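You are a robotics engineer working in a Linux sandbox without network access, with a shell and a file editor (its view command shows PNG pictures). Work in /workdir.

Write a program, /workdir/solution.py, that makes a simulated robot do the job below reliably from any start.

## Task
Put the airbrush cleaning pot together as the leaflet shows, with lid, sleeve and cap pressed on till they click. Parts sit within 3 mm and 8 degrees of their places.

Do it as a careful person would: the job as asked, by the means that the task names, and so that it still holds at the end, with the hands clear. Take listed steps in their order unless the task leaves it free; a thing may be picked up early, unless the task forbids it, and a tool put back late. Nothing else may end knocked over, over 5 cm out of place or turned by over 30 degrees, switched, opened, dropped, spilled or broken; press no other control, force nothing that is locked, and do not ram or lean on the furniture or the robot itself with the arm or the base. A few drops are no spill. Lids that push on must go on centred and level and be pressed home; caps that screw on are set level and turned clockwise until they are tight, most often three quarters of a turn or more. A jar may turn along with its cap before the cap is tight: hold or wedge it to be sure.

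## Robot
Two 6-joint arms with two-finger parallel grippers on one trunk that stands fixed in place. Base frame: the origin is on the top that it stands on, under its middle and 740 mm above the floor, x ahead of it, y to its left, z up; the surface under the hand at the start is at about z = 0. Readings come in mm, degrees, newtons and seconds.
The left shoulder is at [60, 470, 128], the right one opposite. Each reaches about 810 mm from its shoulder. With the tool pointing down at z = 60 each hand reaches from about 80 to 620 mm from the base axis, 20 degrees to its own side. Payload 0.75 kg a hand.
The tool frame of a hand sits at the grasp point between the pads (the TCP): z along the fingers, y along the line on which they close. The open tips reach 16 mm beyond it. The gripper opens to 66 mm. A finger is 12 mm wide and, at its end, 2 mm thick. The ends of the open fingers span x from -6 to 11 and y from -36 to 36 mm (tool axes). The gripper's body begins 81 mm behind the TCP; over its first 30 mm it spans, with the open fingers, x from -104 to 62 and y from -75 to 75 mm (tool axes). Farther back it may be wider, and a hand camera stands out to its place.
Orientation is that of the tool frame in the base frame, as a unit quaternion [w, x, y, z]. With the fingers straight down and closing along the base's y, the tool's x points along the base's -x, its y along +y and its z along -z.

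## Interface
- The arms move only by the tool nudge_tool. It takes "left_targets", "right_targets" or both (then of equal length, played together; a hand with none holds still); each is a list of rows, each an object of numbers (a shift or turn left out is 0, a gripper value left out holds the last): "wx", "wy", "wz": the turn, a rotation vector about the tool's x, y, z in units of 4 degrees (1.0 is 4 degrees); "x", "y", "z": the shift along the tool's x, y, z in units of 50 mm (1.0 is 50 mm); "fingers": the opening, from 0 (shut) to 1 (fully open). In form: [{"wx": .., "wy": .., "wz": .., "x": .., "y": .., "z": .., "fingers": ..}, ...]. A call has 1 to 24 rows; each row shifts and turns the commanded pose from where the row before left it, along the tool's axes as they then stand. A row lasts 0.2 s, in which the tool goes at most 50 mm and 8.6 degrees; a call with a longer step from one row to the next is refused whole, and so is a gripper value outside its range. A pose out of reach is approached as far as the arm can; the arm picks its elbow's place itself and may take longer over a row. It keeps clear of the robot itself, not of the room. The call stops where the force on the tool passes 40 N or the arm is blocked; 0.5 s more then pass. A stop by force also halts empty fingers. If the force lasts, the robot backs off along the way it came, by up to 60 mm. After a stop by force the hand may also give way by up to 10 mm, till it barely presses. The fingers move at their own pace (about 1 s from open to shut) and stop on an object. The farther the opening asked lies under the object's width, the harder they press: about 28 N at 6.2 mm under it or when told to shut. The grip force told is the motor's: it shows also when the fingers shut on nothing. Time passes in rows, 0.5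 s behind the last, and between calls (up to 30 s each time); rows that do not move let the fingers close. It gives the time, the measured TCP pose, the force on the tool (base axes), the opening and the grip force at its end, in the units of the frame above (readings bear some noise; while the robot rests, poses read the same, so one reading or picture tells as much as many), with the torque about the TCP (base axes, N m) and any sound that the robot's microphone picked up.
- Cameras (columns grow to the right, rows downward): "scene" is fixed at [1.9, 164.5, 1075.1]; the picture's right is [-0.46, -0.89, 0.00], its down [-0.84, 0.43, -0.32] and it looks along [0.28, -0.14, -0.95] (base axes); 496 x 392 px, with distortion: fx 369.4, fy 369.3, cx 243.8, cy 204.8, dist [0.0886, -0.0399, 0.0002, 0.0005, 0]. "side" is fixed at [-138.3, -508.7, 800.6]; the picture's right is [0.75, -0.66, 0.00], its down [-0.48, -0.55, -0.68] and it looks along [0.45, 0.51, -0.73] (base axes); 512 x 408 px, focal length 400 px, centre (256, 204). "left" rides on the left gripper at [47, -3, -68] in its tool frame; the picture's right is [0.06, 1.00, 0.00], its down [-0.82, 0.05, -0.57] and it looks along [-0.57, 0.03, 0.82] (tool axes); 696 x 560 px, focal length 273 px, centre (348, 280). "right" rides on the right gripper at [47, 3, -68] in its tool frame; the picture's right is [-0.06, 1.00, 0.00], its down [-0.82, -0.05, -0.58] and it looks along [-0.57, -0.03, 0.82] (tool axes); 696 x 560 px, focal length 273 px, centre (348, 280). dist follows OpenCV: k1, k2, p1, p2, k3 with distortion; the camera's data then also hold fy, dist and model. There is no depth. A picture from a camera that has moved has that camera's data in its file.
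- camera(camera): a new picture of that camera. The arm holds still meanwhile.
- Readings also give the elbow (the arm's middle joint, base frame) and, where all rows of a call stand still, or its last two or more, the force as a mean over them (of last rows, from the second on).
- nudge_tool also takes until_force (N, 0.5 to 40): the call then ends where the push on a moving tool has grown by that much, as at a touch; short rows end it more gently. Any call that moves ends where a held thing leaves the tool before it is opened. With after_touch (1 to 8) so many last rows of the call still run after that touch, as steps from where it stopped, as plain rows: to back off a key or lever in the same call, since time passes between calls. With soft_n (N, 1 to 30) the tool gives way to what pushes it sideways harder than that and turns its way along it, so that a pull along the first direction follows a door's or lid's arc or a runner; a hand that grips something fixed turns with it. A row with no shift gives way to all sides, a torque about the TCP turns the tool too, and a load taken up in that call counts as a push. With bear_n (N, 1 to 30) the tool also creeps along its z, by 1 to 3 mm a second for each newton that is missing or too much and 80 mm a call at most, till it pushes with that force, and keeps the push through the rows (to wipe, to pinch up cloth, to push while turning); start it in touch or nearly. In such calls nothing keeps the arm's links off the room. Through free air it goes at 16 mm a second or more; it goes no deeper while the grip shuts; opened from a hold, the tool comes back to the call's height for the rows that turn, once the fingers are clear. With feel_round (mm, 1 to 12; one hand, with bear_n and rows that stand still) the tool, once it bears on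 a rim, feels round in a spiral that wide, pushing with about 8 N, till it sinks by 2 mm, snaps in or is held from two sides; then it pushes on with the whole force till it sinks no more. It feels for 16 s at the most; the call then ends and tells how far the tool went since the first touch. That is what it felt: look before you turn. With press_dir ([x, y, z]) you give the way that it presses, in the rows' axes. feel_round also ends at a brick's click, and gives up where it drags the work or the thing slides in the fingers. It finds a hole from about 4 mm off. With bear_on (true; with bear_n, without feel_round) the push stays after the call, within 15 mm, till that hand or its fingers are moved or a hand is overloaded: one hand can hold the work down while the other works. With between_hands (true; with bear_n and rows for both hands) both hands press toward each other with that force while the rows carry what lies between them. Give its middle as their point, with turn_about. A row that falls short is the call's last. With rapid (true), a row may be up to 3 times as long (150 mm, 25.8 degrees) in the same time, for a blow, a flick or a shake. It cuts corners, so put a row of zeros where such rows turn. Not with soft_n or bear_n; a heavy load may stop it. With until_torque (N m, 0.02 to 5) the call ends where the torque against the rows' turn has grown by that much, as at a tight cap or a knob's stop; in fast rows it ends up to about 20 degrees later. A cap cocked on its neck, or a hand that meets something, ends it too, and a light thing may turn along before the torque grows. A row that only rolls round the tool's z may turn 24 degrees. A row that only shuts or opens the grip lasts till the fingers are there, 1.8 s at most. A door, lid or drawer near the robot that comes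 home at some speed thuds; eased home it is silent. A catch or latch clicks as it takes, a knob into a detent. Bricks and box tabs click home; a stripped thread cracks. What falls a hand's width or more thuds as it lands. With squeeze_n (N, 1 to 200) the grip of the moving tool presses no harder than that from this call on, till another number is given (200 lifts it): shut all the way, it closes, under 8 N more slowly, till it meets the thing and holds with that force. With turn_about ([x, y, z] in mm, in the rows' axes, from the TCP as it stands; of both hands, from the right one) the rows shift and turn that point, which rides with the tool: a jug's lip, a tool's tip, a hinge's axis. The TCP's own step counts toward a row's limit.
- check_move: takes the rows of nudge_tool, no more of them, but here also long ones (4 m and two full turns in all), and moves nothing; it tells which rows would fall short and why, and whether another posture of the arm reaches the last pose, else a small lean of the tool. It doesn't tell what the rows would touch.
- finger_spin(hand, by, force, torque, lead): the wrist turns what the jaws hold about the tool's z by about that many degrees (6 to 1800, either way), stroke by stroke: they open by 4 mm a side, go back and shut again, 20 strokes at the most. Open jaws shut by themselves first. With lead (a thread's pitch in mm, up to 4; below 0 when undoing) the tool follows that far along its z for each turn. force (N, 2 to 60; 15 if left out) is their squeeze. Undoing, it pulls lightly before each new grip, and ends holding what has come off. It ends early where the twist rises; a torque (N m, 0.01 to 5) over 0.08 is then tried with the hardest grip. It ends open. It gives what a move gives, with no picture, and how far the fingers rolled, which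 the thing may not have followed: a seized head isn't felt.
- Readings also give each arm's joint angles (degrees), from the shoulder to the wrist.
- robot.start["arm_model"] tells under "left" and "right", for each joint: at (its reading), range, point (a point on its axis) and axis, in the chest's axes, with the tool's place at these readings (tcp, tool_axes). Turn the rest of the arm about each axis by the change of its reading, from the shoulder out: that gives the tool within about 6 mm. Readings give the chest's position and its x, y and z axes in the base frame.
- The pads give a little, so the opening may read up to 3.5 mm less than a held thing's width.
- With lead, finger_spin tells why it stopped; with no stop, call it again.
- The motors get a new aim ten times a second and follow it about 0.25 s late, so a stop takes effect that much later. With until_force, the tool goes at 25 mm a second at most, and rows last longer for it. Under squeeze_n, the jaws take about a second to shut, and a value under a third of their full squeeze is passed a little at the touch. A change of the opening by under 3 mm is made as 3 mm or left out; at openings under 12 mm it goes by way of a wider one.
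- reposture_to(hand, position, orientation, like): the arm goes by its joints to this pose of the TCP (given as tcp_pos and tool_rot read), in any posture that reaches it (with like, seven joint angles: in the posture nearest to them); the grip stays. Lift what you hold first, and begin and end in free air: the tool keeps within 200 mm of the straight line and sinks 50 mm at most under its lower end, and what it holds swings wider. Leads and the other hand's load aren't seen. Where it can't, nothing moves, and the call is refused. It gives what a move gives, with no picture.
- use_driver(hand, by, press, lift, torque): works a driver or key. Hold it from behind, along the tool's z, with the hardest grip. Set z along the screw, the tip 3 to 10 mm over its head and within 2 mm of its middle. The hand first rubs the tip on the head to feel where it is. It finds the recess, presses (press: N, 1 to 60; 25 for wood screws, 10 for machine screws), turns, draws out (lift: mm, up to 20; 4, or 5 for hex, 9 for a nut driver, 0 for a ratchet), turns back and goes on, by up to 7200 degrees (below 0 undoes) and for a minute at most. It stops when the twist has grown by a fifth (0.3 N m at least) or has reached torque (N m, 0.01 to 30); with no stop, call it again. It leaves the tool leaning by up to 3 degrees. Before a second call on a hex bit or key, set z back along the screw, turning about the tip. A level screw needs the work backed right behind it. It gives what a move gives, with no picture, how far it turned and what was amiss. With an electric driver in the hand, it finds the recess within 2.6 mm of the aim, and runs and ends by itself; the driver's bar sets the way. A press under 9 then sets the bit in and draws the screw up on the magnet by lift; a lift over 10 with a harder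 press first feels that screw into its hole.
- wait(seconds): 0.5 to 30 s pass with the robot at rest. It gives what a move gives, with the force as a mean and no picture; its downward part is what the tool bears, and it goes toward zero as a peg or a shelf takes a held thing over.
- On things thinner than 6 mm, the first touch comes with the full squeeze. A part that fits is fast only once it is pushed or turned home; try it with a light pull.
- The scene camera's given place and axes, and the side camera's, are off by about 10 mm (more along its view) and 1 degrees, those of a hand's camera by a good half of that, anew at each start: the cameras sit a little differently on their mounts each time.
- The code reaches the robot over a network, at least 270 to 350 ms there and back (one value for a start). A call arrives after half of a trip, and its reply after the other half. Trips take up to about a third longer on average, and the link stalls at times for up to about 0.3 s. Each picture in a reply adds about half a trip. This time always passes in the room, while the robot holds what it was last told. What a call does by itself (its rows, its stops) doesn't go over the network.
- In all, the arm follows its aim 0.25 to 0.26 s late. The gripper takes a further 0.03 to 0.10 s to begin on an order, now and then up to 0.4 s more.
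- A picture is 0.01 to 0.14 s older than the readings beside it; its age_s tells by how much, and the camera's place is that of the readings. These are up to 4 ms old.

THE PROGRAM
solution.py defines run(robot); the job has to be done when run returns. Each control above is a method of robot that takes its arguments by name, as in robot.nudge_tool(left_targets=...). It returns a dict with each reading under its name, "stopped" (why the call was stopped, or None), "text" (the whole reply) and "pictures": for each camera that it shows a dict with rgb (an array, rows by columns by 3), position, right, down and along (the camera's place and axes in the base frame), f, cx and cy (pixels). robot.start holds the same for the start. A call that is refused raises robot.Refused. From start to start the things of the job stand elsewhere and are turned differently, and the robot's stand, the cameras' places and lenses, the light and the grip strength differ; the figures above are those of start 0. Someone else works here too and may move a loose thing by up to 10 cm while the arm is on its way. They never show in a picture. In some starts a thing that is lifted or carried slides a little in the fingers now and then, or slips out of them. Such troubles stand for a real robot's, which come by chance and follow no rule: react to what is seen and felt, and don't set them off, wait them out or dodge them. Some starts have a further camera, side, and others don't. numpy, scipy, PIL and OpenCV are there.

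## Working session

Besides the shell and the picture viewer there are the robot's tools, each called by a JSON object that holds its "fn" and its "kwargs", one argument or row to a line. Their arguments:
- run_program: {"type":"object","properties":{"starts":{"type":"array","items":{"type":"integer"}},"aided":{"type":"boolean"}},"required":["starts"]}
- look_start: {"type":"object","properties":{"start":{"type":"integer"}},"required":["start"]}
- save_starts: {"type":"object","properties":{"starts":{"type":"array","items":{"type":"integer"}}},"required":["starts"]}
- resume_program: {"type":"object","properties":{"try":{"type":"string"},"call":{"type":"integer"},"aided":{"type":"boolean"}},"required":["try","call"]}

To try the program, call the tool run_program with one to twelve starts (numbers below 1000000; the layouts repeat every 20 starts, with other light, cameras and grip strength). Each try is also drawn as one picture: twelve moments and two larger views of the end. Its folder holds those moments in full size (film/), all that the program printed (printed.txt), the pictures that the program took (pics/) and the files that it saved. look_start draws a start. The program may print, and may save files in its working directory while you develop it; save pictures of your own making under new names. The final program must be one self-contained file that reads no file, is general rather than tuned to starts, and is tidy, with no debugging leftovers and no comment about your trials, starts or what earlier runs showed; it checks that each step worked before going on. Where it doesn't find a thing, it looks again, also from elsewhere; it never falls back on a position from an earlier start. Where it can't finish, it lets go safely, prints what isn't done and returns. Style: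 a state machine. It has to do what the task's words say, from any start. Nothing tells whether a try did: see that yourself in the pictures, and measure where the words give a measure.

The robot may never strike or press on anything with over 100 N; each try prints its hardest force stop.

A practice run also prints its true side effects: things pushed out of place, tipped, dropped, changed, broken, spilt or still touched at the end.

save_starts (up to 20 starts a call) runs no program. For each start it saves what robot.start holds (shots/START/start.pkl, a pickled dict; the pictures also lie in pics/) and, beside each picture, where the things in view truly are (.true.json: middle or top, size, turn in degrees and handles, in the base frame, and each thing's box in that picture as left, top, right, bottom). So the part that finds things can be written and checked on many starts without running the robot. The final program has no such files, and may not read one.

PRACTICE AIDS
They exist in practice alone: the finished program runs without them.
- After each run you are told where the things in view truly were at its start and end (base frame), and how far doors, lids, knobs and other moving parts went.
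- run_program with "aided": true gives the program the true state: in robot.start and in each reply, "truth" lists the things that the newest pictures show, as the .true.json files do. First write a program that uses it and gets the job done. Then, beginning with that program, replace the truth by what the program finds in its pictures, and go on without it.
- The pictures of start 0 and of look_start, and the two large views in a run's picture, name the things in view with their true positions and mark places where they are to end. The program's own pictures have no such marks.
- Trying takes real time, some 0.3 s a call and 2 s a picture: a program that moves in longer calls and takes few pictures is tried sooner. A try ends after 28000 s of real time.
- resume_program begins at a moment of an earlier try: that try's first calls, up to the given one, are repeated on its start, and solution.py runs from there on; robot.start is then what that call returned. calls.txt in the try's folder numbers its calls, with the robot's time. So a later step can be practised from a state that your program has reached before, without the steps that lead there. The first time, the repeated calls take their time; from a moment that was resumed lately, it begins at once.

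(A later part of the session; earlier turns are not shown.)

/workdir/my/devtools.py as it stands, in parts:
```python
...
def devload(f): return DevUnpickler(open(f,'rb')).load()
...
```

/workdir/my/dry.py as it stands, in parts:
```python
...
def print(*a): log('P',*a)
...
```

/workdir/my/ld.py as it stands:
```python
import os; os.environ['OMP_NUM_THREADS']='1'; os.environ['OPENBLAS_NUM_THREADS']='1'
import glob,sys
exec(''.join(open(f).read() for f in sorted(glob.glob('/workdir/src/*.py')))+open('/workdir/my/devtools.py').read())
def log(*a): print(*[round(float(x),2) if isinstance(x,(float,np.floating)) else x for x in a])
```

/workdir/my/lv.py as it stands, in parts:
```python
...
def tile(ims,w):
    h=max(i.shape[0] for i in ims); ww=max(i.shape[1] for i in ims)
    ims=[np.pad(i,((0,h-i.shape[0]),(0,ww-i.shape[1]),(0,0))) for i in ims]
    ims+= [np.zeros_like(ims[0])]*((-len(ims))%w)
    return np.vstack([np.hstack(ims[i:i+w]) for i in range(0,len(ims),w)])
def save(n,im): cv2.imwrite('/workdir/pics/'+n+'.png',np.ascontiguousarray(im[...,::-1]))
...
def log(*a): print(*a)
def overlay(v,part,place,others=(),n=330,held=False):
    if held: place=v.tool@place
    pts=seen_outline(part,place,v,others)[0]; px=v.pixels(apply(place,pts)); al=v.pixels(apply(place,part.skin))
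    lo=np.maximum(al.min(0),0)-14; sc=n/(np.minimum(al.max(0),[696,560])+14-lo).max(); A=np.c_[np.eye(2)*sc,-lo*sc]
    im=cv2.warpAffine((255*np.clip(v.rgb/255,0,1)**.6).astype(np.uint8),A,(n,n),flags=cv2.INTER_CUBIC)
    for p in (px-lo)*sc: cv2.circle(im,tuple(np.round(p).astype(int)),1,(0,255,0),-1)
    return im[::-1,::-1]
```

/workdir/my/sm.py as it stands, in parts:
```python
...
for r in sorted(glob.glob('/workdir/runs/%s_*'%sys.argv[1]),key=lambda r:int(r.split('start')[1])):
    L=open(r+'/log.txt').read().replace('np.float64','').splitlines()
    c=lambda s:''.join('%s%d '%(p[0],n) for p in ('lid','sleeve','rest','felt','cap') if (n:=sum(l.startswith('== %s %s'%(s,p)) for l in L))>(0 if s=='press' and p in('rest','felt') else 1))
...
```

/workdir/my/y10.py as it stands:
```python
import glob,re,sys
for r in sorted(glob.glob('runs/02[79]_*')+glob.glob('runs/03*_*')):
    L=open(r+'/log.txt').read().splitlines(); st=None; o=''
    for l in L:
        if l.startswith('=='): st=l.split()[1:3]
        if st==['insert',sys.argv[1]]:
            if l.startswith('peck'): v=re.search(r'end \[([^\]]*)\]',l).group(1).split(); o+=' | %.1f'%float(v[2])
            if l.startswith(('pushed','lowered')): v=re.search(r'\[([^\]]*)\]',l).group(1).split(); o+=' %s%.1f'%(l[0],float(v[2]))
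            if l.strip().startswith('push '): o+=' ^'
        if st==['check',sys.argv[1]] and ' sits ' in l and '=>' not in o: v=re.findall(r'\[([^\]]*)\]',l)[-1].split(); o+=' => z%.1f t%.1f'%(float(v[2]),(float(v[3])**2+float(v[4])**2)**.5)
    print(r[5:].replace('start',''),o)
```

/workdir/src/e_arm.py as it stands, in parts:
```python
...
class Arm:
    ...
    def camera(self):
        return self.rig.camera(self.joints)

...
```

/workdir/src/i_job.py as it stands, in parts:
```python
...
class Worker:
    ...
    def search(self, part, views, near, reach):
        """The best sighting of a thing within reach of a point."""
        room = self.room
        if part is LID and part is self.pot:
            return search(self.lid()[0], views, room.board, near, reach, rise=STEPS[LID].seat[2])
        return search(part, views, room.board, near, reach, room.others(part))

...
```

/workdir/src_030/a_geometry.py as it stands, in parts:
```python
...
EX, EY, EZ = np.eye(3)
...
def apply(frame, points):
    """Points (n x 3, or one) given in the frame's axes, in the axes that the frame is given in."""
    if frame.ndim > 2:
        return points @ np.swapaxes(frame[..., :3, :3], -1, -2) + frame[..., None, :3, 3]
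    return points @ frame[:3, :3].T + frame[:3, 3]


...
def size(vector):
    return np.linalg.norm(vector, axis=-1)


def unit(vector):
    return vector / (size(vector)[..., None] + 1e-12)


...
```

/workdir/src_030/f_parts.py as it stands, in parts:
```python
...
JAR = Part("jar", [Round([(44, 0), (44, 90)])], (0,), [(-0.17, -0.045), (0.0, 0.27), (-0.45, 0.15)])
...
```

```bash
cd /workdir; python my/y10.py lid | grep ^035; grep "== insert lid" -A400 runs/035_start44/log.txt | sed 's/np.float64//g' | grep -v "side lid\| jar jar\|== find\|== recov\|TROUBLE" | cut -c1-150 | head -150
```

```text
035_31  | 8.3 ^ ^ p8.1 | 0.2 => z0.2 t0.4
035_37  | 9.6 ^ ^ p8.0 l4.3 ^ p0.7 l0.6 => z0.4 t0.2
035_41  | 1.8 => z1.1 t0.4
035_43 
035_44  | 4.2 ^ ^ p3.9 | 7.4 ^ ^ p9.4 | 2.5 | 0.2 | 6.0 ^ ^ p7.6 | 6.5 ^ ^ p9.6 | 6.8 ^ ^ p7.2 | 8.3 ^ ^ p10.4 | 5.8 ^ ^ p7.5 | 8.9 ^ ^ p4.8 l4.4 ^ p2.3 l0.1 | 15.4 | 19.7 | 14.8 | 14.6 | 6.2 ^ ^ p5.3 => z1.4 t4.7
035_45  | 5.2 ^ p3.1 l1.1 => z1.4 t0.4
035_46  | 0.8 => z0.8 t0.5
035_47  | 8.7 ^ ^ p8.3 | 5.1 ^ ^ p4.5 | 8.0 ^ ^ p7.9 | 7.3 ^ ^ p6.8 | 7.1 ^ ^ p7.0 | 6.6 ^ ^ p9.7 | 9.8 ^ p6.2 l6.2 ^ ^ p6.9 | 5.0 ^ ^ p6.0 | 5.6 ^ ^ p6.1 | 5.1 ^ ^ p8.3 | 4.6 ^ p5.6 | 3.9 ^ ^ p6.8 | 5.5 ^ p2.9 l4.7 ^ p2.8 l3.0 ^ ^ p2.6 => z0.1 t6.9
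035_48  | 7.2 ^ ^ p4.3 l4.4 ^ ^ p2.5 l-0.1 => z0.6 t0.4
035_49  | 7.6 ^ ^ p6.0 l4.2 ^ p0.7 l0.3 => z0.3 t0.3
035_50  | 7.7 ^ ^ p1.3 l1.3 => z1.0 t0.3
035_51  | 8.8 ^ ^ p7.0 l3.2 ^ p0.6 l-0.1 => z0.3 t0.6
== insert lid call 57 t 137.2
   4 held lid [(0.95)] [ 0.54  0.01  0.08 -0.45 -2.69 -2.97] 30.0 24.9
peck (0, 0) 28 [-0.59 -0.77 10.51] [-0.5  -0.16  8.82] [-0.04 -0.61  7.91] end [-0.31  0.56  4.2  -0.07 -0.32  0.21] [ 3.2 -6.2  7.5]
     push 6 [ 4.  -9.3  9.6] [ 0.06 -0.02  0.1  -0.11 -0.1  -0.01] 0
     push 10 [-1.4  4.4  6.8] [ 0.06 -0.05  0.14 -0.11 -0.12 -0.17] 0
pushed [-0.77  0.59  3.91 -0.15 -0.22  0.45] [ 0.2 -1.6  0.8]
   7 held lid [(0.9)] [ 2.32 -0.96  0.26 -3.07 -8.23 -4.42] 30.0 24.5
== insert lid call 93 t 177.2
   8 held lid [(0.88)] [ 2.32 -0.97  0.25 -3.16 -8.23 -4.33] 30.0 24.8
peck (-0.5, 0) 23 [-0.79 -0.   10.63] [-0.89 -0.2   9.23] [-0.38  0.09  8.92] end [ 0.36 -0.46  7.44  0.14 -0.15 -0.23] [ 2.1 -3.9  8.3]
     push 6 [-4.2 11.3 -4.1] [ 0.02  0.06 -0.07 -0.01  0.49  0.03] 0
     push 10 [-1.   4.5  3.9] [ 0.02  0.08 -0.08 -0.01  0.47  0.03] 0
pushed [-0.38 -0.51  9.36 -0.08  0.12 -0.26] [-3.6 11.2 -5.8]
== insert lid call 123 t 211.7
   11 held lid [(0.88)] [ 2.83 -1.25  0.33 -3.78 -9.76 -4.82] 30.0 24.1
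peck (-0.5, 0.5) 34 [-0.47  0.31 10.55] [-0.27  0.31 10.35] [-0.17  0.22  9.85] end [-0.68 -0.13  2.45  0.09 -0.24  0.26] [-2.2 10.2  2.2]
   14 held lid [(0.88)] [  4.82  -1.85   0.82  -5.28 -15.96  -5.25] 30.0 24.9
== insert lid call 162 t 254.7
   15 held lid [(0.87)] [  4.81  -1.85   0.81  -5.26 -15.96  -5.27] 30.0 24.8
peck (-0.5, 0) 26 [-0.54 -0.64 13.16] [-0.59 -0.27 10.29] [-0.69 -0.27 10.19] end [-0.14 -0.21  0.2   0.03 -0.19  0.07] [  5.7 -14.   12.5]
   18 held lid [(0.89)] [  5.89  -2.48   1.38  -7.28 -20.    -5.32] 30.0 24.8
== insert lid call 193 t 288.0
   19 held lid [(0.87)] [  5.77  -2.44   1.34  -7.19 -19.59  -5.18] 30.0 25.1
peck (0, 0.5) 52 [-0.33  0.56 10.97] [-0.55  0.28 10.36] [-0.27 -0.89  9.13] end [-0.51 -1.45  6.02  0.08 -0.44  0.56] [ 1.7  9.1 10.3]
     push 6 [-5.4 17.4 -0.1] [ 0.15  0.05 -0.31 -0.16  0.49  0.61] 0
     push 10 [ 4.4 -6.3 12.1] [ 0.23 -0.1   0.09 -0.39 -0.22  0.65] 0
pushed [-1.79  0.36  7.61 -0.48 -0.56 -0.14] [-2.9 11.2 -2.4]
== insert lid call 252 t 353.7
   22 held lid [(0.89)] [  5.78  -2.38   1.33  -7.11 -19.68  -5.06] 30.0 24.5
peck (-1, 0) 47 [ 0.7   0.12 10.79] [ 0.06 -0.97  9.44] [-0.76 -1.38  8.32] end [ 0.92 -2.65  6.54  0.13 -0.57  0.63] [ 7.5 -8.  16.5]
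     push 6 [-3.9 19.9 -0.2] [ 0.11 -0.18  0.06 -0.03  0.31  0.39] 0
     push 10 [-3.2 18.2  1.5] [ 0.25 -0.11  0.01 -0.21  0.09  0.4 ] 0
pushed [-1.18 -1.1   9.55 -0.3  -0.44  0.14] [-4.4 18.4 -4.4]
== insert lid call 306 t 414.6
   25 held lid [(0.88)] [  5.76  -2.32   1.29  -6.96 -19.65  -4.99] 30.0 24.6
peck (-0.5, -0.5) 47 [-0.01 -1.38 10.61] [-0.02 -1.18 10.21] [-0.5   0.21 10.05] end [-0.67 -0.38  6.76 -0.02  0.    0.07] [-1.3 21.6  7.5]
     push 6 [-2.   7.9  4.1] [ 0.09  0.16 -0.29 -0.13  0.28  0.46] 0
     push 10 [ 1.8 -1.7  9.4] [ 0.14  0.13 -0.26 -0.25  0.23  0.4 ] 0
pushed [-1.24 -0.18  7.18 -0.62 -0.02 -0.3 ] [0.  6.5 0.7]
== insert lid call 360 t 474.4
   28 held lid [(0.91)] [  5.75  -2.27   1.3   -6.81 -19.64  -5.01] 30.0 24.3
peck (0.5, 0) 37 [ 0.99 -0.5  10.63] [ 0.96  0.43 10.36] [ 0.86  0.43 10.36] end [-0.12  0.37  8.27 -0.1  -0.34  0.24] [ 3.4  2.2 11.5]
     push 6 [-4.5 15.9  1.4] [ 0.08  0.03 -0.1  -0.12  0.1   0.4 ] 0
     push 10 [-0.8  6.7  7.9] [ 0.1   0.12 -0.28 -0.11  0.19  0.43] 0
pushed [-1.4   1.96 10.37 -0.4  -0.23 -0.57] [-4.9 18.8 -4.6]
== insert lid call 404 t 523.6
   31 held lid [(0.89)] [  5.73  -2.25   1.26  -6.73 -19.62  -4.96] 30.0 24.5
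peck (-1, 0.5) 48 [-0.59  0.45 10.72] [-1.05  0.11 10.22] [-1.13 -0.91  8.89] end [ 0.86 -2.47  5.77  0.1  -0.62  0.35] [ 7.9 -7.2 15.5]
     push 6 [0.2 5.7 5.5] [ 0.14 -0.07  0.09 -0.2  -0.13  0.27] 0
     push 10 [ 1.1 -0.5 10.9] [ 0.17 -0.05  0.14 -0.16 -0.3   0.28] 0
pushed [-0.2  -0.67  7.46 -0.09 -0.61 -0.05] [-2.  13.3 -0.3]
== insert lid call 459 t 584.3
   34 held lid [(0.87)] [  5.72  -2.21   1.25  -6.64 -19.58  -4.91] 30.0 25.0
peck (0, -0.5) 29 [ 1.35 -1.58 10.82] [ 0.48 -1.85 10.1 ] [ 0.01 -1.68 10.1 ] end [ 1.72 -0.74  8.9   0.3  -0.66  0.63] [ 4.8 -1.3 11.9]
     push 6 [ 4.  -7.5 12. ] [ 0.08 -0.11  0.37 -0.17 -0.48  0.32] 0
     push 10 [-4.  20.7  3.5] [ 0.25 -0.31  1.13 -0.53 -0.67  0.23] 0
pushed [ 0.4  -0.37  4.83 -0.49 -0.83  0.25] [  5.9 -14.9   9.6]
lowered [ 0.01 -0.22  4.39 -0.26 -1.11  0.5 ] [-2.6 14.3  0.9]
     push 6 [  6.  -12.8  13.1] [ 0.12 -0.46  1.13 -0.15 -0.98  0.14] 0
pushed [-0.17  0.28  2.33 -0.35 -1.75  0.21] [  5.7 -13.9  10.2]
lowered [ 0.06  0.92  0.09 -0.23 -2.09  0.22] [  4.8 -12.6  12.1]
   37 held lid [(0.86)] [  6.33  -2.37   1.49  -7.12 -21.6   -4.98] 30.0 24.6
== insert lid call 509 t 639.8
   38 held lid [(0.87)] [  6.34  -2.37   1.49  -7.07 -21.6   -5.02] 30.0 24.7
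peck (0, 0) 22 [-1.    0.08 14.29] [-0.46 -0.1  19.07] end [ 0.61 -0.72 15.41  0.07 -0.63  0.61] [-1.4 21.8  4.8]
== insert lid call 535 t 668.0
   41 held lid [(0.89)] [  6.33  -2.35   1.46  -7.   -21.58  -4.93] 30.0 25.0
peck (-0.5, 0) 25 [ 0.37  0.97 20.92] [ 0.36  0.97 21.12] end [ 0.2   0.57 19.74  0.22 -0.19 -0.43] [-4.1 23.3  3.3]
== insert lid call 564 t 699.6
   44 held lid [(0.86)] [  6.31  -2.33   1.43  -6.98 -21.56  -4.96] 30.0 24.6
peck (-0.5, 0.5) 32 [ 4.16 -2.21 23.47] [ 2.58 -2.46 22.44] end [-0.8  -0.23 14.84  0.22 -0.22  0.05] [-2.6 22.2  5.9]
== insert lid call 600 t 738.7
   47 held lid [(0.88)] [  6.29  -2.31   1.44  -6.96 -21.54  -4.89] 30.0 24.8
peck (-0.5, 0) 27 [ 3.21 -0.11 18.31] [ 3.05 -0.25 18.11] end [ 1.18 -1.46 14.6   0.13 -0.73  0.21] [2.4 6.9 8.6]
== insert lid call 631 t 772.5
   50 held lid [(0.88)] [  6.29  -2.3    1.43  -6.91 -21.53  -4.87] 30.0 24.7
peck (0, 0.5) 42 [ 0.02 -0.11 10.58] [0.29 0.19 9.77] [0.08 0.11 8.87] end [-2.14  0.08  6.22  0.15  0.1   0.2 ] [-3.  26.3  9.3]
     push 6 [ 1.7 10.6  9.9] [ 0.08 -0.16  0.41 -0.11 -0.68  0.2 ] 0
     push 10 [ 6.   0.1 17.2] [ 0.15 -0.18  0.45 -0.33 -0.78  0.23] 0
pushed [-0.54  1.32  5.35 -0.13 -0.54 -0.17] [-4.1 28.8 -3.1]
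   53 held lid [(0.88)] [  6.27  -2.29   1.43  -6.95 -21.52  -4.89] 30.0 24.6
== release lid call 680 t 825.2
== check lid call 685 t 836.8
   54 sits lid [(0.55), (0.4), (0.48)] [-1.18  2.31  1.4  -4.36 -1.83  2.74]
   TRUTH lid [4.0, 3.0, 55.0] y-92.0 t9; jar [249.  -5.  57.]
== press lid call 688 t 841.9
press right lean  0 bend 61 q4   -2 q5  83 q6    0 | [ 14.3  -31.94  14.  ]
   55 sits lid [(0.97), (0.97), (0.68)] [-0.57  0.04  2.38 -7.47 -5.95 -3.07]
touch [-0.1   0.4   5.85] [ 1.9 10.3 10.3]
     push 12 [ 1.9  4.9 12.3] [ 0.04 -0.1   0.17 -0.06 -0.15  0.22] 0
     push 18 [ 2.8  7.3 20.9] [ 0.05 -0.13  0.21 -0.06 -0.17  0.22] 0
     push 22 [ 4.4 12.3 26.7] [ 0.05 -0.28  0.45 -0.04 -0.42  0.22] 0
     push 26 [ 2.1  2.8 25.9] [ 0.04 -0.3   0.48 -0.04 -0.43  0.22] 0
     push 29 [-1.3 -4.7 25.5] [ 0.03 -0.25  0.41  0.1  -0.22  0.19] 0
     push 32 [ 0.1 -5.  27.3] [ 0.03 -0.33  0.5   0.09 -0.23  0.03] 0
      call 723 {} stopped in row 3 (right hand): the force on the tool passed its limit at 41 N (the readings are from after the stop); the commanded 
== check lid call 726 t 901.6
   56 sits lid [(0.38), (0.58), (0.58)] [ 0.61  2.04  3.48 -7.14 -3.29  2.99]
   TRUTH lid [8.0, 3.0, 56.0] y-91.0 t11; jar [249.  -5.  57.]
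== press lid call 729 t 906.3
press right lean  0 bend 61 q4   -2 q5  83 q6  -30 | [ 15.47 -31.39  14.  ]
   57 sits lid [(0.49), (0.55), (0.52)] [-1.88  1.65  1.63 -5.06 -0.34 -0.86]
touch [-0.5   0.56  5.77] [ 3.1  8.1 11.1]
     push 12 [ 3.7  9.7 16.5] [-0.04 -0.06  0.08  0.11 -0.06 -0.05] 0
     push 18 [ 1.7  4.1 19.3] [-0.01 -0.24  0.38  0.03 -0.39 -0.08] 0
     push 22 [ 4.2 12.2 26.8] [-0.04 -0.38  0.59  0.1  -0.62 -0.11] 0
     push 26 [ 2.4  3.6 27.3] [-0.06 -0.34  0.52  0.14 -0.48 -0.14] 0
     push 29 [ 0.4  0.3 27.1] [-0.06 -0.36  0.57  0.14 -0.5  -0.14] 0
     push 32 [ 1.   1.8 31.2] [-0.07 -0.37  0.6   0.13 -0.53 -0.15] 0
      call 756 {} stopped in row 3 (right hand): the force on the tool passed its limit at 40 N (the readings are from after the stop); the commanded 
== check lid call 759 t 950.8
   58 sits lid [(0.97), (0.97), (0.97)] [ 1.83 -3.64  2.4  -7.53 -5.89 -1.29]
   TRUTH lid [5.0, 3.0, 55.0] y-91.0 t9; jar [248.  -6.  57.]
== press lid call 762 t 955.8
press right lean  0 bend 63 q4   -2 q5  82 q6   31 | [ 21.26 -27.8   14.  ]
   59 sits lid [(0.97), (0.52), (0.51)] [ 0.13  0.31  2.17 -7.51 -5.95 -0.38]
touch [-0.16  0.82  5.88] [ 2.1  5.9 16.5]
     push 12 [-2.2 -4.9  7.8] [-0.06 -0.11  0.16  0.15 -0.22 -0.07] 0
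     push 18 [ 0.1  0.  17.2] [-0.07 -0.01  0.01  0.16 -0.02 -0.09] 0
     push 22 [ 1.3  6.5 24.7] [-0.08 -0.02  0.04  0.16 -0.03 -0.1 ] 0
     push 26 [ 2.4  4.3 26.9] [-0.18 -0.12  0.18  0.39 -0.19 -0.23] 0
     push 29 [-1.  -2.  25.3] [-0.19 -0.14  0.2   0.39 -0.18 -0.24] 0
      call 792 {} stopped in row 3 (right hand): the force on the tool passed its limit at 40 N (the readings are from after the stop); the commanded 
== check lid call 795 t 1003.3
   60 sits lid [(0.97), (0.97), (0.97)] [-0.74 -0.05  2.33 -8.   -5.65  2.25]
   TRUTH lid [4.0, 3.0, 56.0] y-88.0 t10; jar [249.  -5.  57.]
== press lid call 798 t 1008.2
press right lean  0 bend 63 q4   -2 q5  82 q6   58 | [ 20.75 -28.19  14.  ]
   61 sits lid [(0.98), (0.98), (0.52)] [ 0.25 -0.22  2.38 -8.14 -5.33 -0.33]
touch [-0.08  0.28  5.94] [ 2.8  8.  15.5]
     push 12 [-1.8 -7.1  6.5] [-0.02 -0.01  0.02 -0.   -0.01 -0.02] 0
     push 18 [-3.4 -7.  12.6] [-0.06  0.   -0.01  0.1   0.05 -0.08] 0
     push 22 [ 2.3  2.4 22.2] [-0.07 -0.01  0.02  0.1   0.04 -0.08] 0
     push 26 [ 5.6 12.6 29.3] [-0.07 -0.03  0.05  0.1   0.03 -0.08] 0
     push 29 [ 3.4  7.  31.1] [-0.09 -0.11  0.17  0.15 -0.12 -0.11] 0
     push 32 [ 4.3 12.3 36.5] [-0.1  -0.13  0.2   0.15 -0.13 -0.11] 0
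pressed [-0.3   0.11  5.96] [-1.8 -3.9 -2.5]
== check lid call 830 t 1053.7
   62 sits lid [(0.97), (0.97), (0.51)] [-0.26 -0.39  2.41 -7.68 -5.76  0.39]
   TRUTH lid [3.0, 3.0, 55.0] y-87.0 t10; jar [249.  -5.  57.]
== press lid call 833 t 1058.8
press right lean  0 bend 64 q4   -2 q5  82 q6   87 | [ 21.1  -27.92  14.  ]
   63 sits lid [(0.97), (0.62), (0.63)] [-0.2  -0.17  2.52 -7.77 -5.68 -0.37]
touch [-0.72  0.37  5.89] [ 0.2  5.6 14. ]
     push 12 [ 2.1  6.4 14.8] [-0.02 -0.01  0.02 -0.   -0.01 -0.02] 0
     push 18 [ 2.9  6.6 20.2] [-0.02 -0.03  0.05  0.   -0.02  0.09] 0
     push 22 [ 5.4 11.1 26.3] [ 0.03 -0.05  0.08 -0.11 -0.05  0.16] 0
     push 26 [ 3.   8.6 29. ] [-0.02 -0.05  0.08  0.   -0.03  0.09] 0
     push 29 [ 4.3 13.1 35.1] [-0.04 -0.15  0.24  0.02 -0.2   0.08] 0
pressed [-1.01 -0.09  6.  ] [ -4.1 -10.8  -4.6]
```

```bash
cd /workdir && cat my/big.py; grep "== pick lid" -A14 runs/035_start44/log.txt | sed 's/np.float64//g' | cut -c1-150; grep " jar jar\|side lid" runs/035_start44/log.txt | head -12;  python my/big.py 035_start44 4 5 6 7 14 18 37 53
```

```text
"""big.py RUN n n n : large overlays"""
exec(open('my/lv.py').read())
ims=[]
for n in sys.argv[2:]:
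    d=devload('runs/%s/v%03d.pkl'%(sys.argv[1],int(n))); ims.append(overlay(d['views'][0],d['part'],d['place'],d['others'],600,d['held']))
save('g1',tile(ims,min(3,len(ims))))
== pick lid call 43 t 105.7
grip [-1.16 -0.06  0.01] 30.4 25.8 [-1.8  3.9  2.8]
   2 held lid [(0.96)] [-0.35  0.13  0.33 -0.07 -0.08 -0.09] 30.4 25.5
== carry lid call 51 t 116.9
   3 held lid [(0.78), (0.94), (0.78), (0.51)] [ 0.53  0.    0.05 -0.45 -2.69 -2.95] 30.0 25.1
== aim lid call 54 t 127.9
watch lean 50 bend110 q4   48 q5  46 q6  -72 | 228.25
== insert lid call 57 t 137.2
   4 held lid [(0.95)] [ 0.54  0.01  0.08 -0.45 -2.69 -2.97] 30.0 24.9
   5 side lid 0.99 [-0.35  0.36  0.33  0.   -0.03 -0.1 ]
   6 jar jar 0.93 [ 0.04  0.66  0.8   0.02 -0.06 -0.  ]
peck (0, 0) 28 [-0.59 -0.77 10.51] [-0.5  -0.16  8.82] [-0.04 -0.61  7.91] end [-0.31  0.56  4.2  -0.07 -0.32  0.21] [ 3.2 -6.2  7.5]
     push 6 [ 4.  -9.3  9.6] [ 0.06 -0.02  0.1  -0.11 -0.1  -0.01] 0
     push 10 [-1.4  4.4  6.8] [ 0.06 -0.05  0.14 -0.11 -0.12 -0.17] 0
pushed [-0.77  0.59  3.91 -0.15 -0.22  0.45] [ 0.2 -1.6  0.8]
   5 side lid 0.99 [-0.35  0.36  0.33  0.   -0.03 -0.1 ]
   6 jar jar 0.93 [ 0.04  0.66  0.8   0.02 -0.06 -0.  ]
   9 side lid 0.96 [-0.42 -0.06  0.51  0.01 -0.09 -0.08]
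   10 jar jar 0.9 [-0.01  0.24  0.74 -0.02 -0.15 -0.  ]
   12 side lid 0.98 [-0.44  0.21  0.71 -0.01 -0.22 -0.04]
   13 jar jar 0.86 [-0.94  1.27  0.58 -0.02 -0.08 -0.  ]
   16 side lid 0.96 [-0.78  0.42  0.95 -0.07 -0.17  0.1 ]
   17 jar jar 0.89 [-0.11 -0.56  0.64 -0.02 -0.07 -0.  ]
   20 side lid 0.98 [-0.73  0.37  0.37 -0.04 -0.17  0.04]
   21 jar jar 0.87 [-0.52  0.25  0.24 -0.03 -0.11 -0.  ]
   23 side lid 0.98 [-0.63  0.29  0.43  0.04 -0.17 -0.  ]
   24 jar jar 0.88 [ 0.05  0.15  0.48 -0.04  0.03 -0.  ]
```

View /workdir/pics/g1.png

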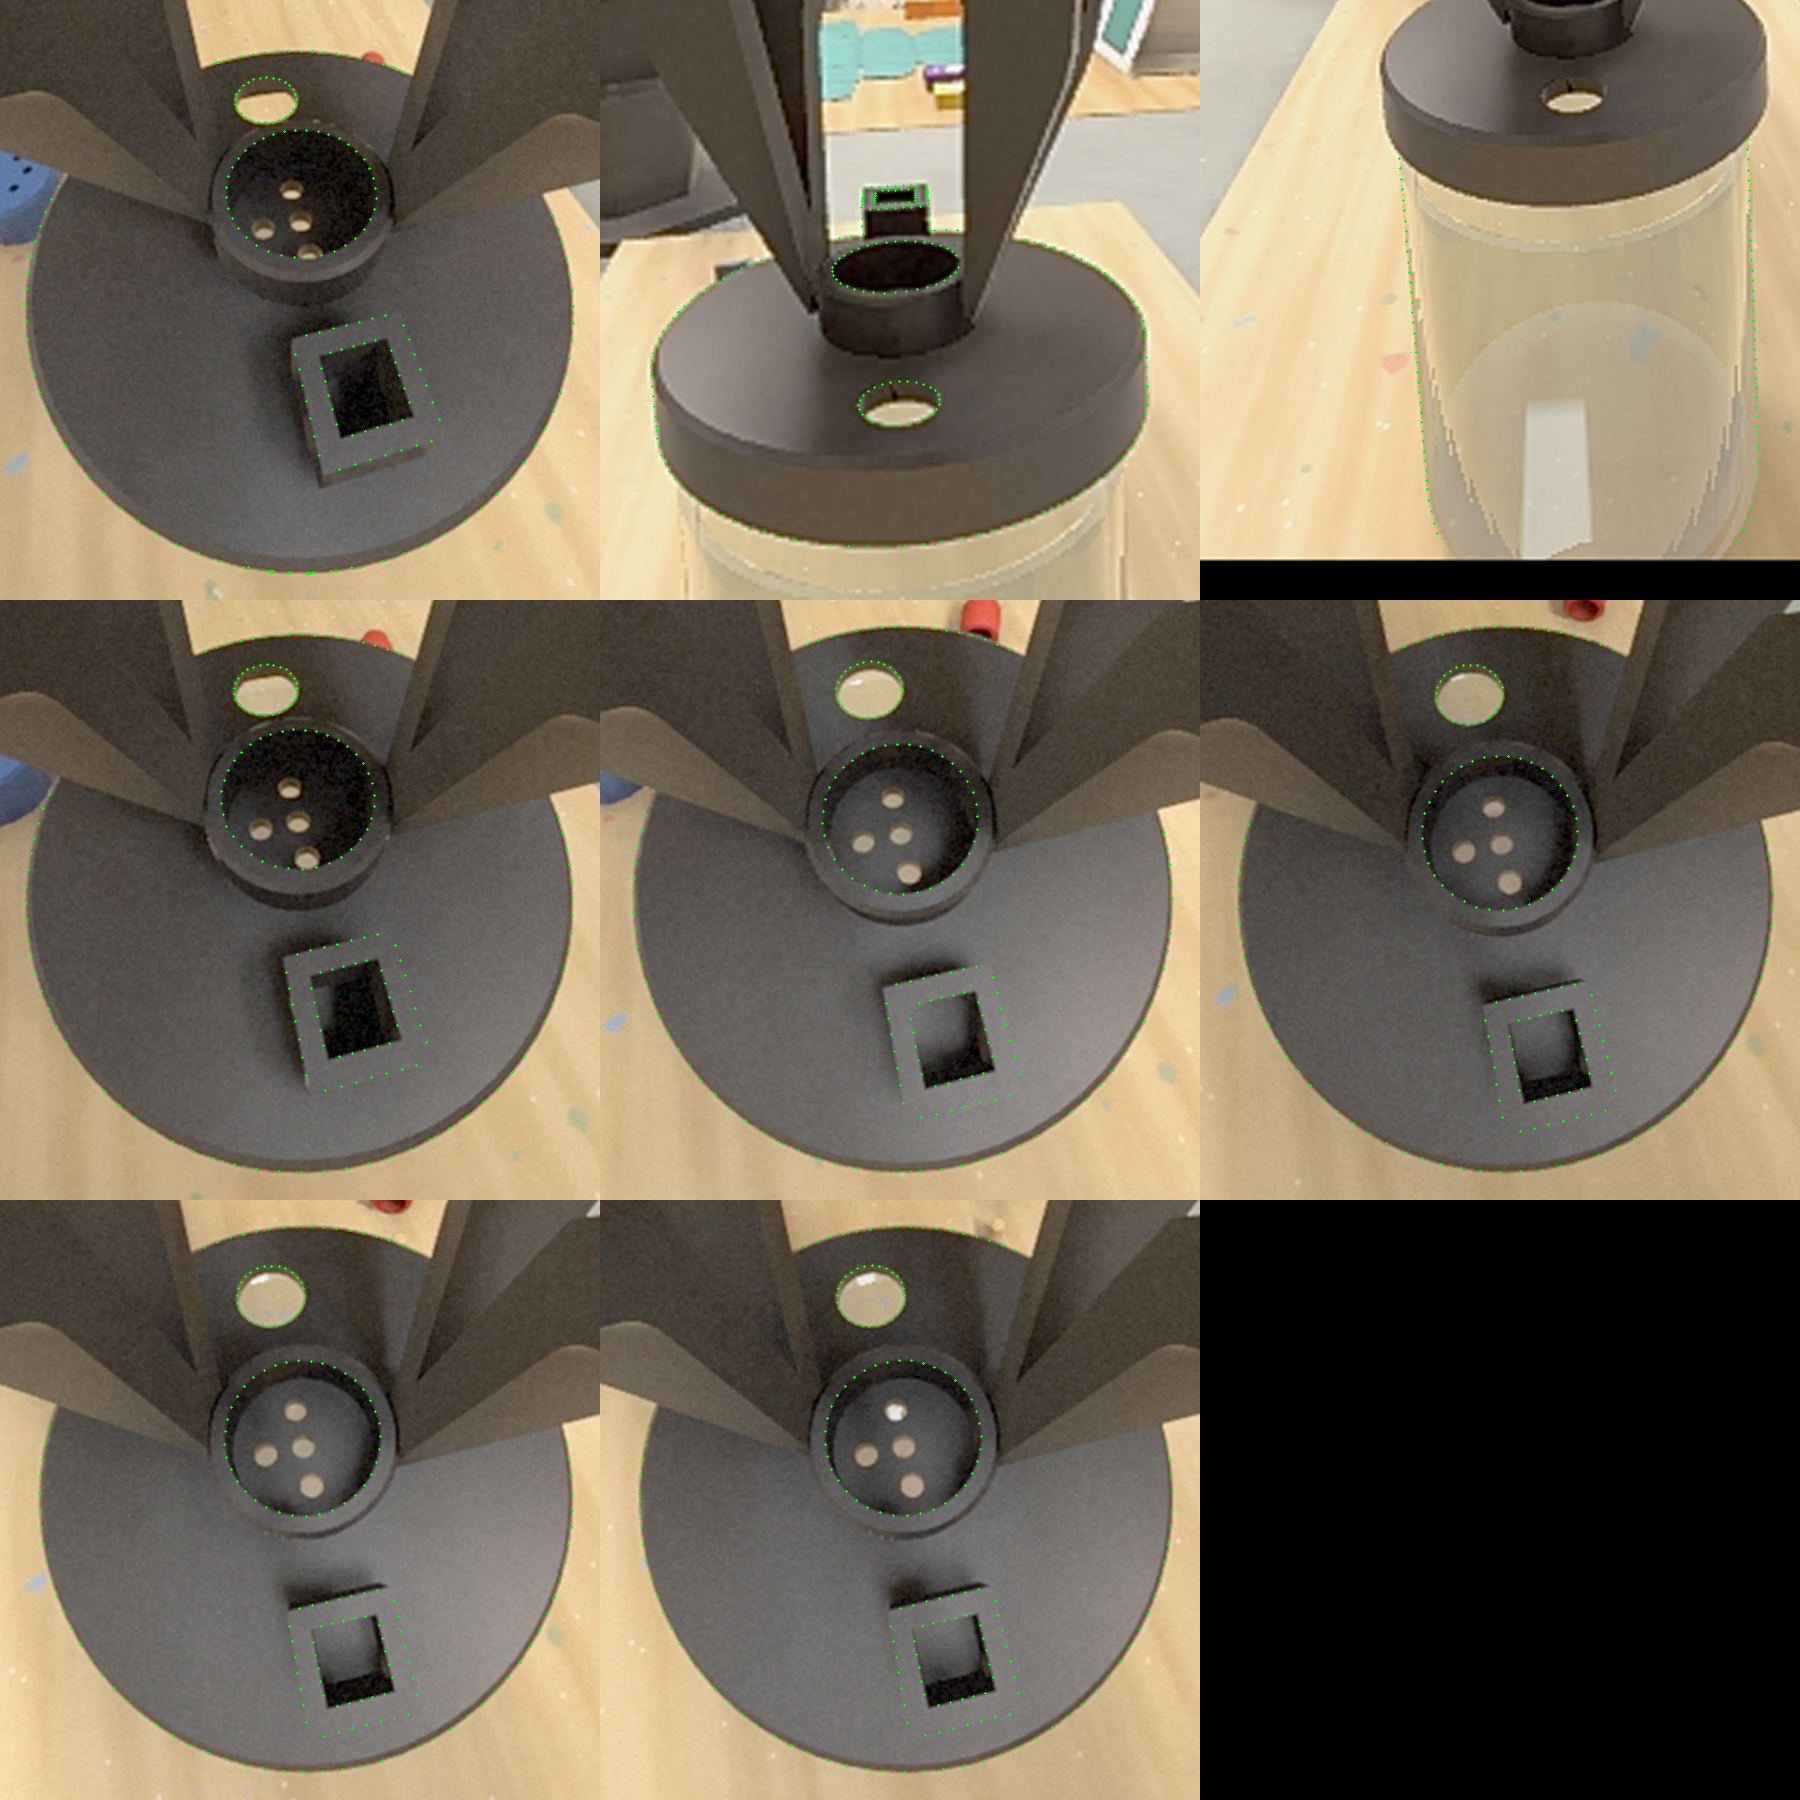

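```bash
cd /workdir && cat > my/y11.py <<'EOF'
exec(open('my/lv.py').read())
import re
rows=[];ims=[]
for r in sorted(glob.glob('runs/029_*')+glob.glob('runs/03*_*')):
    spot=None;side=None
    for f in sorted(glob.glob(r+'/v*.pkl'))[:14]:
        d=devload(f)
        if d['tag']=='spot' and d['part'] is JAR: spot=d
        if d['tag']=='held': held=d
        if d['tag']=='side': side=d
        if d['tag']=='jar': break
    else: continue
    v=d['views'][0]; e=v.camera[:3,3]-d['place'][:3,3]; a=unit(e*(1,1,0)); c=np.cross(EZ,a)
    top=lambda p:apply(p,EZ*90)
    m=top(d['place'])-top(spot['place'])
    L=open(r+'/log.txt').read(); p=re.search(r'peck.*end \[([^\]]*)\]',L).group(1).split()
    rows.append([m@a,m@c,m[2]])
    print(r[5:],spot['views'][0].rig.side[0],held['views'][0].rig.side[0],'toward eye %5.1f across %5.1f z %4.1f'%tuple(rows[-1]),'spot z %.1f'%spot['place'][2,3],'eye %3.0f %3.0f'%(size(e[:2]),e[2]-90),'peck',p[2])
    if len(ims)<8 and r[5:8]=='035': ims+=[overlay(spot['views'][0],JAR,spot['place'],spot['others'],450),overlay(v,JAR,d['place'],d['others'],450)]
print(np.mean(rows,0),np.std(rows,0)); save('g1',tile(ims,4))
EOF
python my/y11.py
```

```text
029_start11 l l toward eye  -1.7 across  -0.1 z  1.3 spot z 12.1 eye 200 115 peck 6.8
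029_start15 r r toward eye  -3.1 across   0.4 z  1.1 spot z 11.9 eye 289 197 peck 8.77
029_start16 r l toward eye  -1.7 across  -0.6 z  1.8 spot z 12.0 eye 214 116 peck 7.82
029_start17 l l toward eye   0.1 across  -0.5 z  0.0 spot z 12.1 eye 169  97 peck 2.61
029_start18 r l toward eye  -0.1 across  -0.2 z -0.0 spot z 12.1 eye 164  94 peck 5.03
029_start19 r r toward eye  -2.2 across   0.4 z  0.9 spot z 11.5 eye 245 241 peck 8.84
029_start4 r l toward eye  -1.3 across  -0.3 z  1.6 spot z 11.7 eye 209 116 peck 1.24
030_start20 r l toward eye  -1.4 across   0.3 z  1.6 spot z 11.7 eye 212 121 peck 1.13
030_start21 l l toward eye  -0.5 across  -0.1 z  0.3 spot z 11.7 eye 197 117 peck 1.48
030_start22 l l toward eye  -1.6 across  -0.5 z  1.5 spot z 11.8 eye 211 120 peck 0.21
030_start23 l l toward eye  -1.4 across  -0.1 z  0.9 spot z 12.1 eye 201 117 peck 12.43
030_start24 r l toward eye  -1.0 across  -0.7 z  0.6 spot z 11.7 eye 210 123 peck 2.74
030_start25 r r toward eye  -1.0 across   0.7 z  0.4 spot z 11.7 eye 200 123 peck 0.53
030_start26 r l toward eye  -1.6 across   0.2 z  1.7 spot z 12.2 eye 212 116 peck 10.47
030_start27 r l toward eye  29.3 across  79.0 z -0.0 spot z 11.9 eye 169 101 peck 3.99
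030_start28 l l toward eye  -0.1 across  -0.1 z  0.4 spot z 11.7 eye 199 122 peck 6.42
030_start29 r l toward eye  -1.0 across  -0.3 z  0.1 spot z 11.9 eye 176  97 peck 2.41
030_start30 r r toward eye  -2.2 across   0.8 z  0.2 spot z 11.5 eye 184 102 peck 9.67
030_start31 l l toward eye  -1.3 across  -0.4 z  0.0 spot z 11.9 eye 164  93 peck 7.18
031_start31 l l toward eye  -2.2 across  -0.5 z  0.7 spot z 11.8 eye 194 118 peck 8.33
031_start32 r l toward eye  -1.2 across  -0.1 z  0.8 spot z 11.5 eye 194 157 peck 0.35
031_start33 r r toward eye  -0.6 across   0.0 z  0.0 spot z 11.8 eye 191 128 peck 0.81
031_start34 r r toward eye   0.2 across   0.6 z -0.1 spot z 11.6 eye 166  92 peck 1.87
031_start35 r l toward eye  -0.8 across  -1.0 z  0.8 spot z 11.9 eye 153 119 peck 3.85
031_start36 r l toward eye  -1.3 across  -0.2 z  1.5 spot z 11.7 eye 214 117 peck -0.36
031_start37 r l toward eye  -1.0 across  -0.3 z  1.1 spot z 12.4 eye 165 123 peck 7.3
031_start38 r l toward eye   0.1 across  -0.3 z -0.0 spot z 11.7 eye 164 100 peck 10.25
031_start39 r r toward eye  -2.7 across   0.4 z  0.8 spot z 12.0 eye 255 241 peck 8.03
031_start40 r l toward eye  -0.2 across   0.4 z  0.2 spot z 11.9 eye 198 123 peck 3.81
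031_start42 l l toward eye  -1.9 across  -0.7 z  1.1 spot z 12.1 eye 200 116 peck 0.29
035_start31 l l toward eye  -1.3 across  -0.7 z  0.2 spot z 12.0 eye 192 120 peck 8.26
035_start37 r l toward eye  -1.4 across  -0.8 z  1.2 spot z 11.7 eye 166 124 peck 9.6
035_start41 l l toward eye   1.1 across  -0.1 z  0.1 spot z 12.0 eye 196 129 peck 1.8
035_start44 r l toward eye  -0.6 across  -0.0 z  0.8 spot z 11.7 eye 196 117 peck 4.2
035_start45 r r toward eye  -0.8 across   0.3 z -0.0 spot z 11.8 eye 173 103 peck 5.18
035_start46 l l toward eye   0.7 across  -0.5 z -0.1 spot z 12.0 eye 201 126 peck 0.75
035_start47 r l toward eye  -5.7 across  -1.2 z  1.1 spot z 11.9 eye 213 117 peck 8.71
035_start48 l l toward eye  -1.2 across  -0.5 z  0.8 spot z 11.8 eye 204 121 peck 7.17
035_start49 r l toward eye  -0.1 across  -0.3 z  0.7 spot z 11.8 eye 178  90 peck 7.58
035_start50 l l toward eye  -0.1 across  -0.3 z  0.0 spot z 11.6 eye 163  93 peck 7.7
035_start51 l l toward eye  -1.5 across  -0.7 z  0.9 spot z 12.0 eye 203 118 peck 8.8
[-0.39  1.74  0.66] [ 4.83 12.22  0.57]
```

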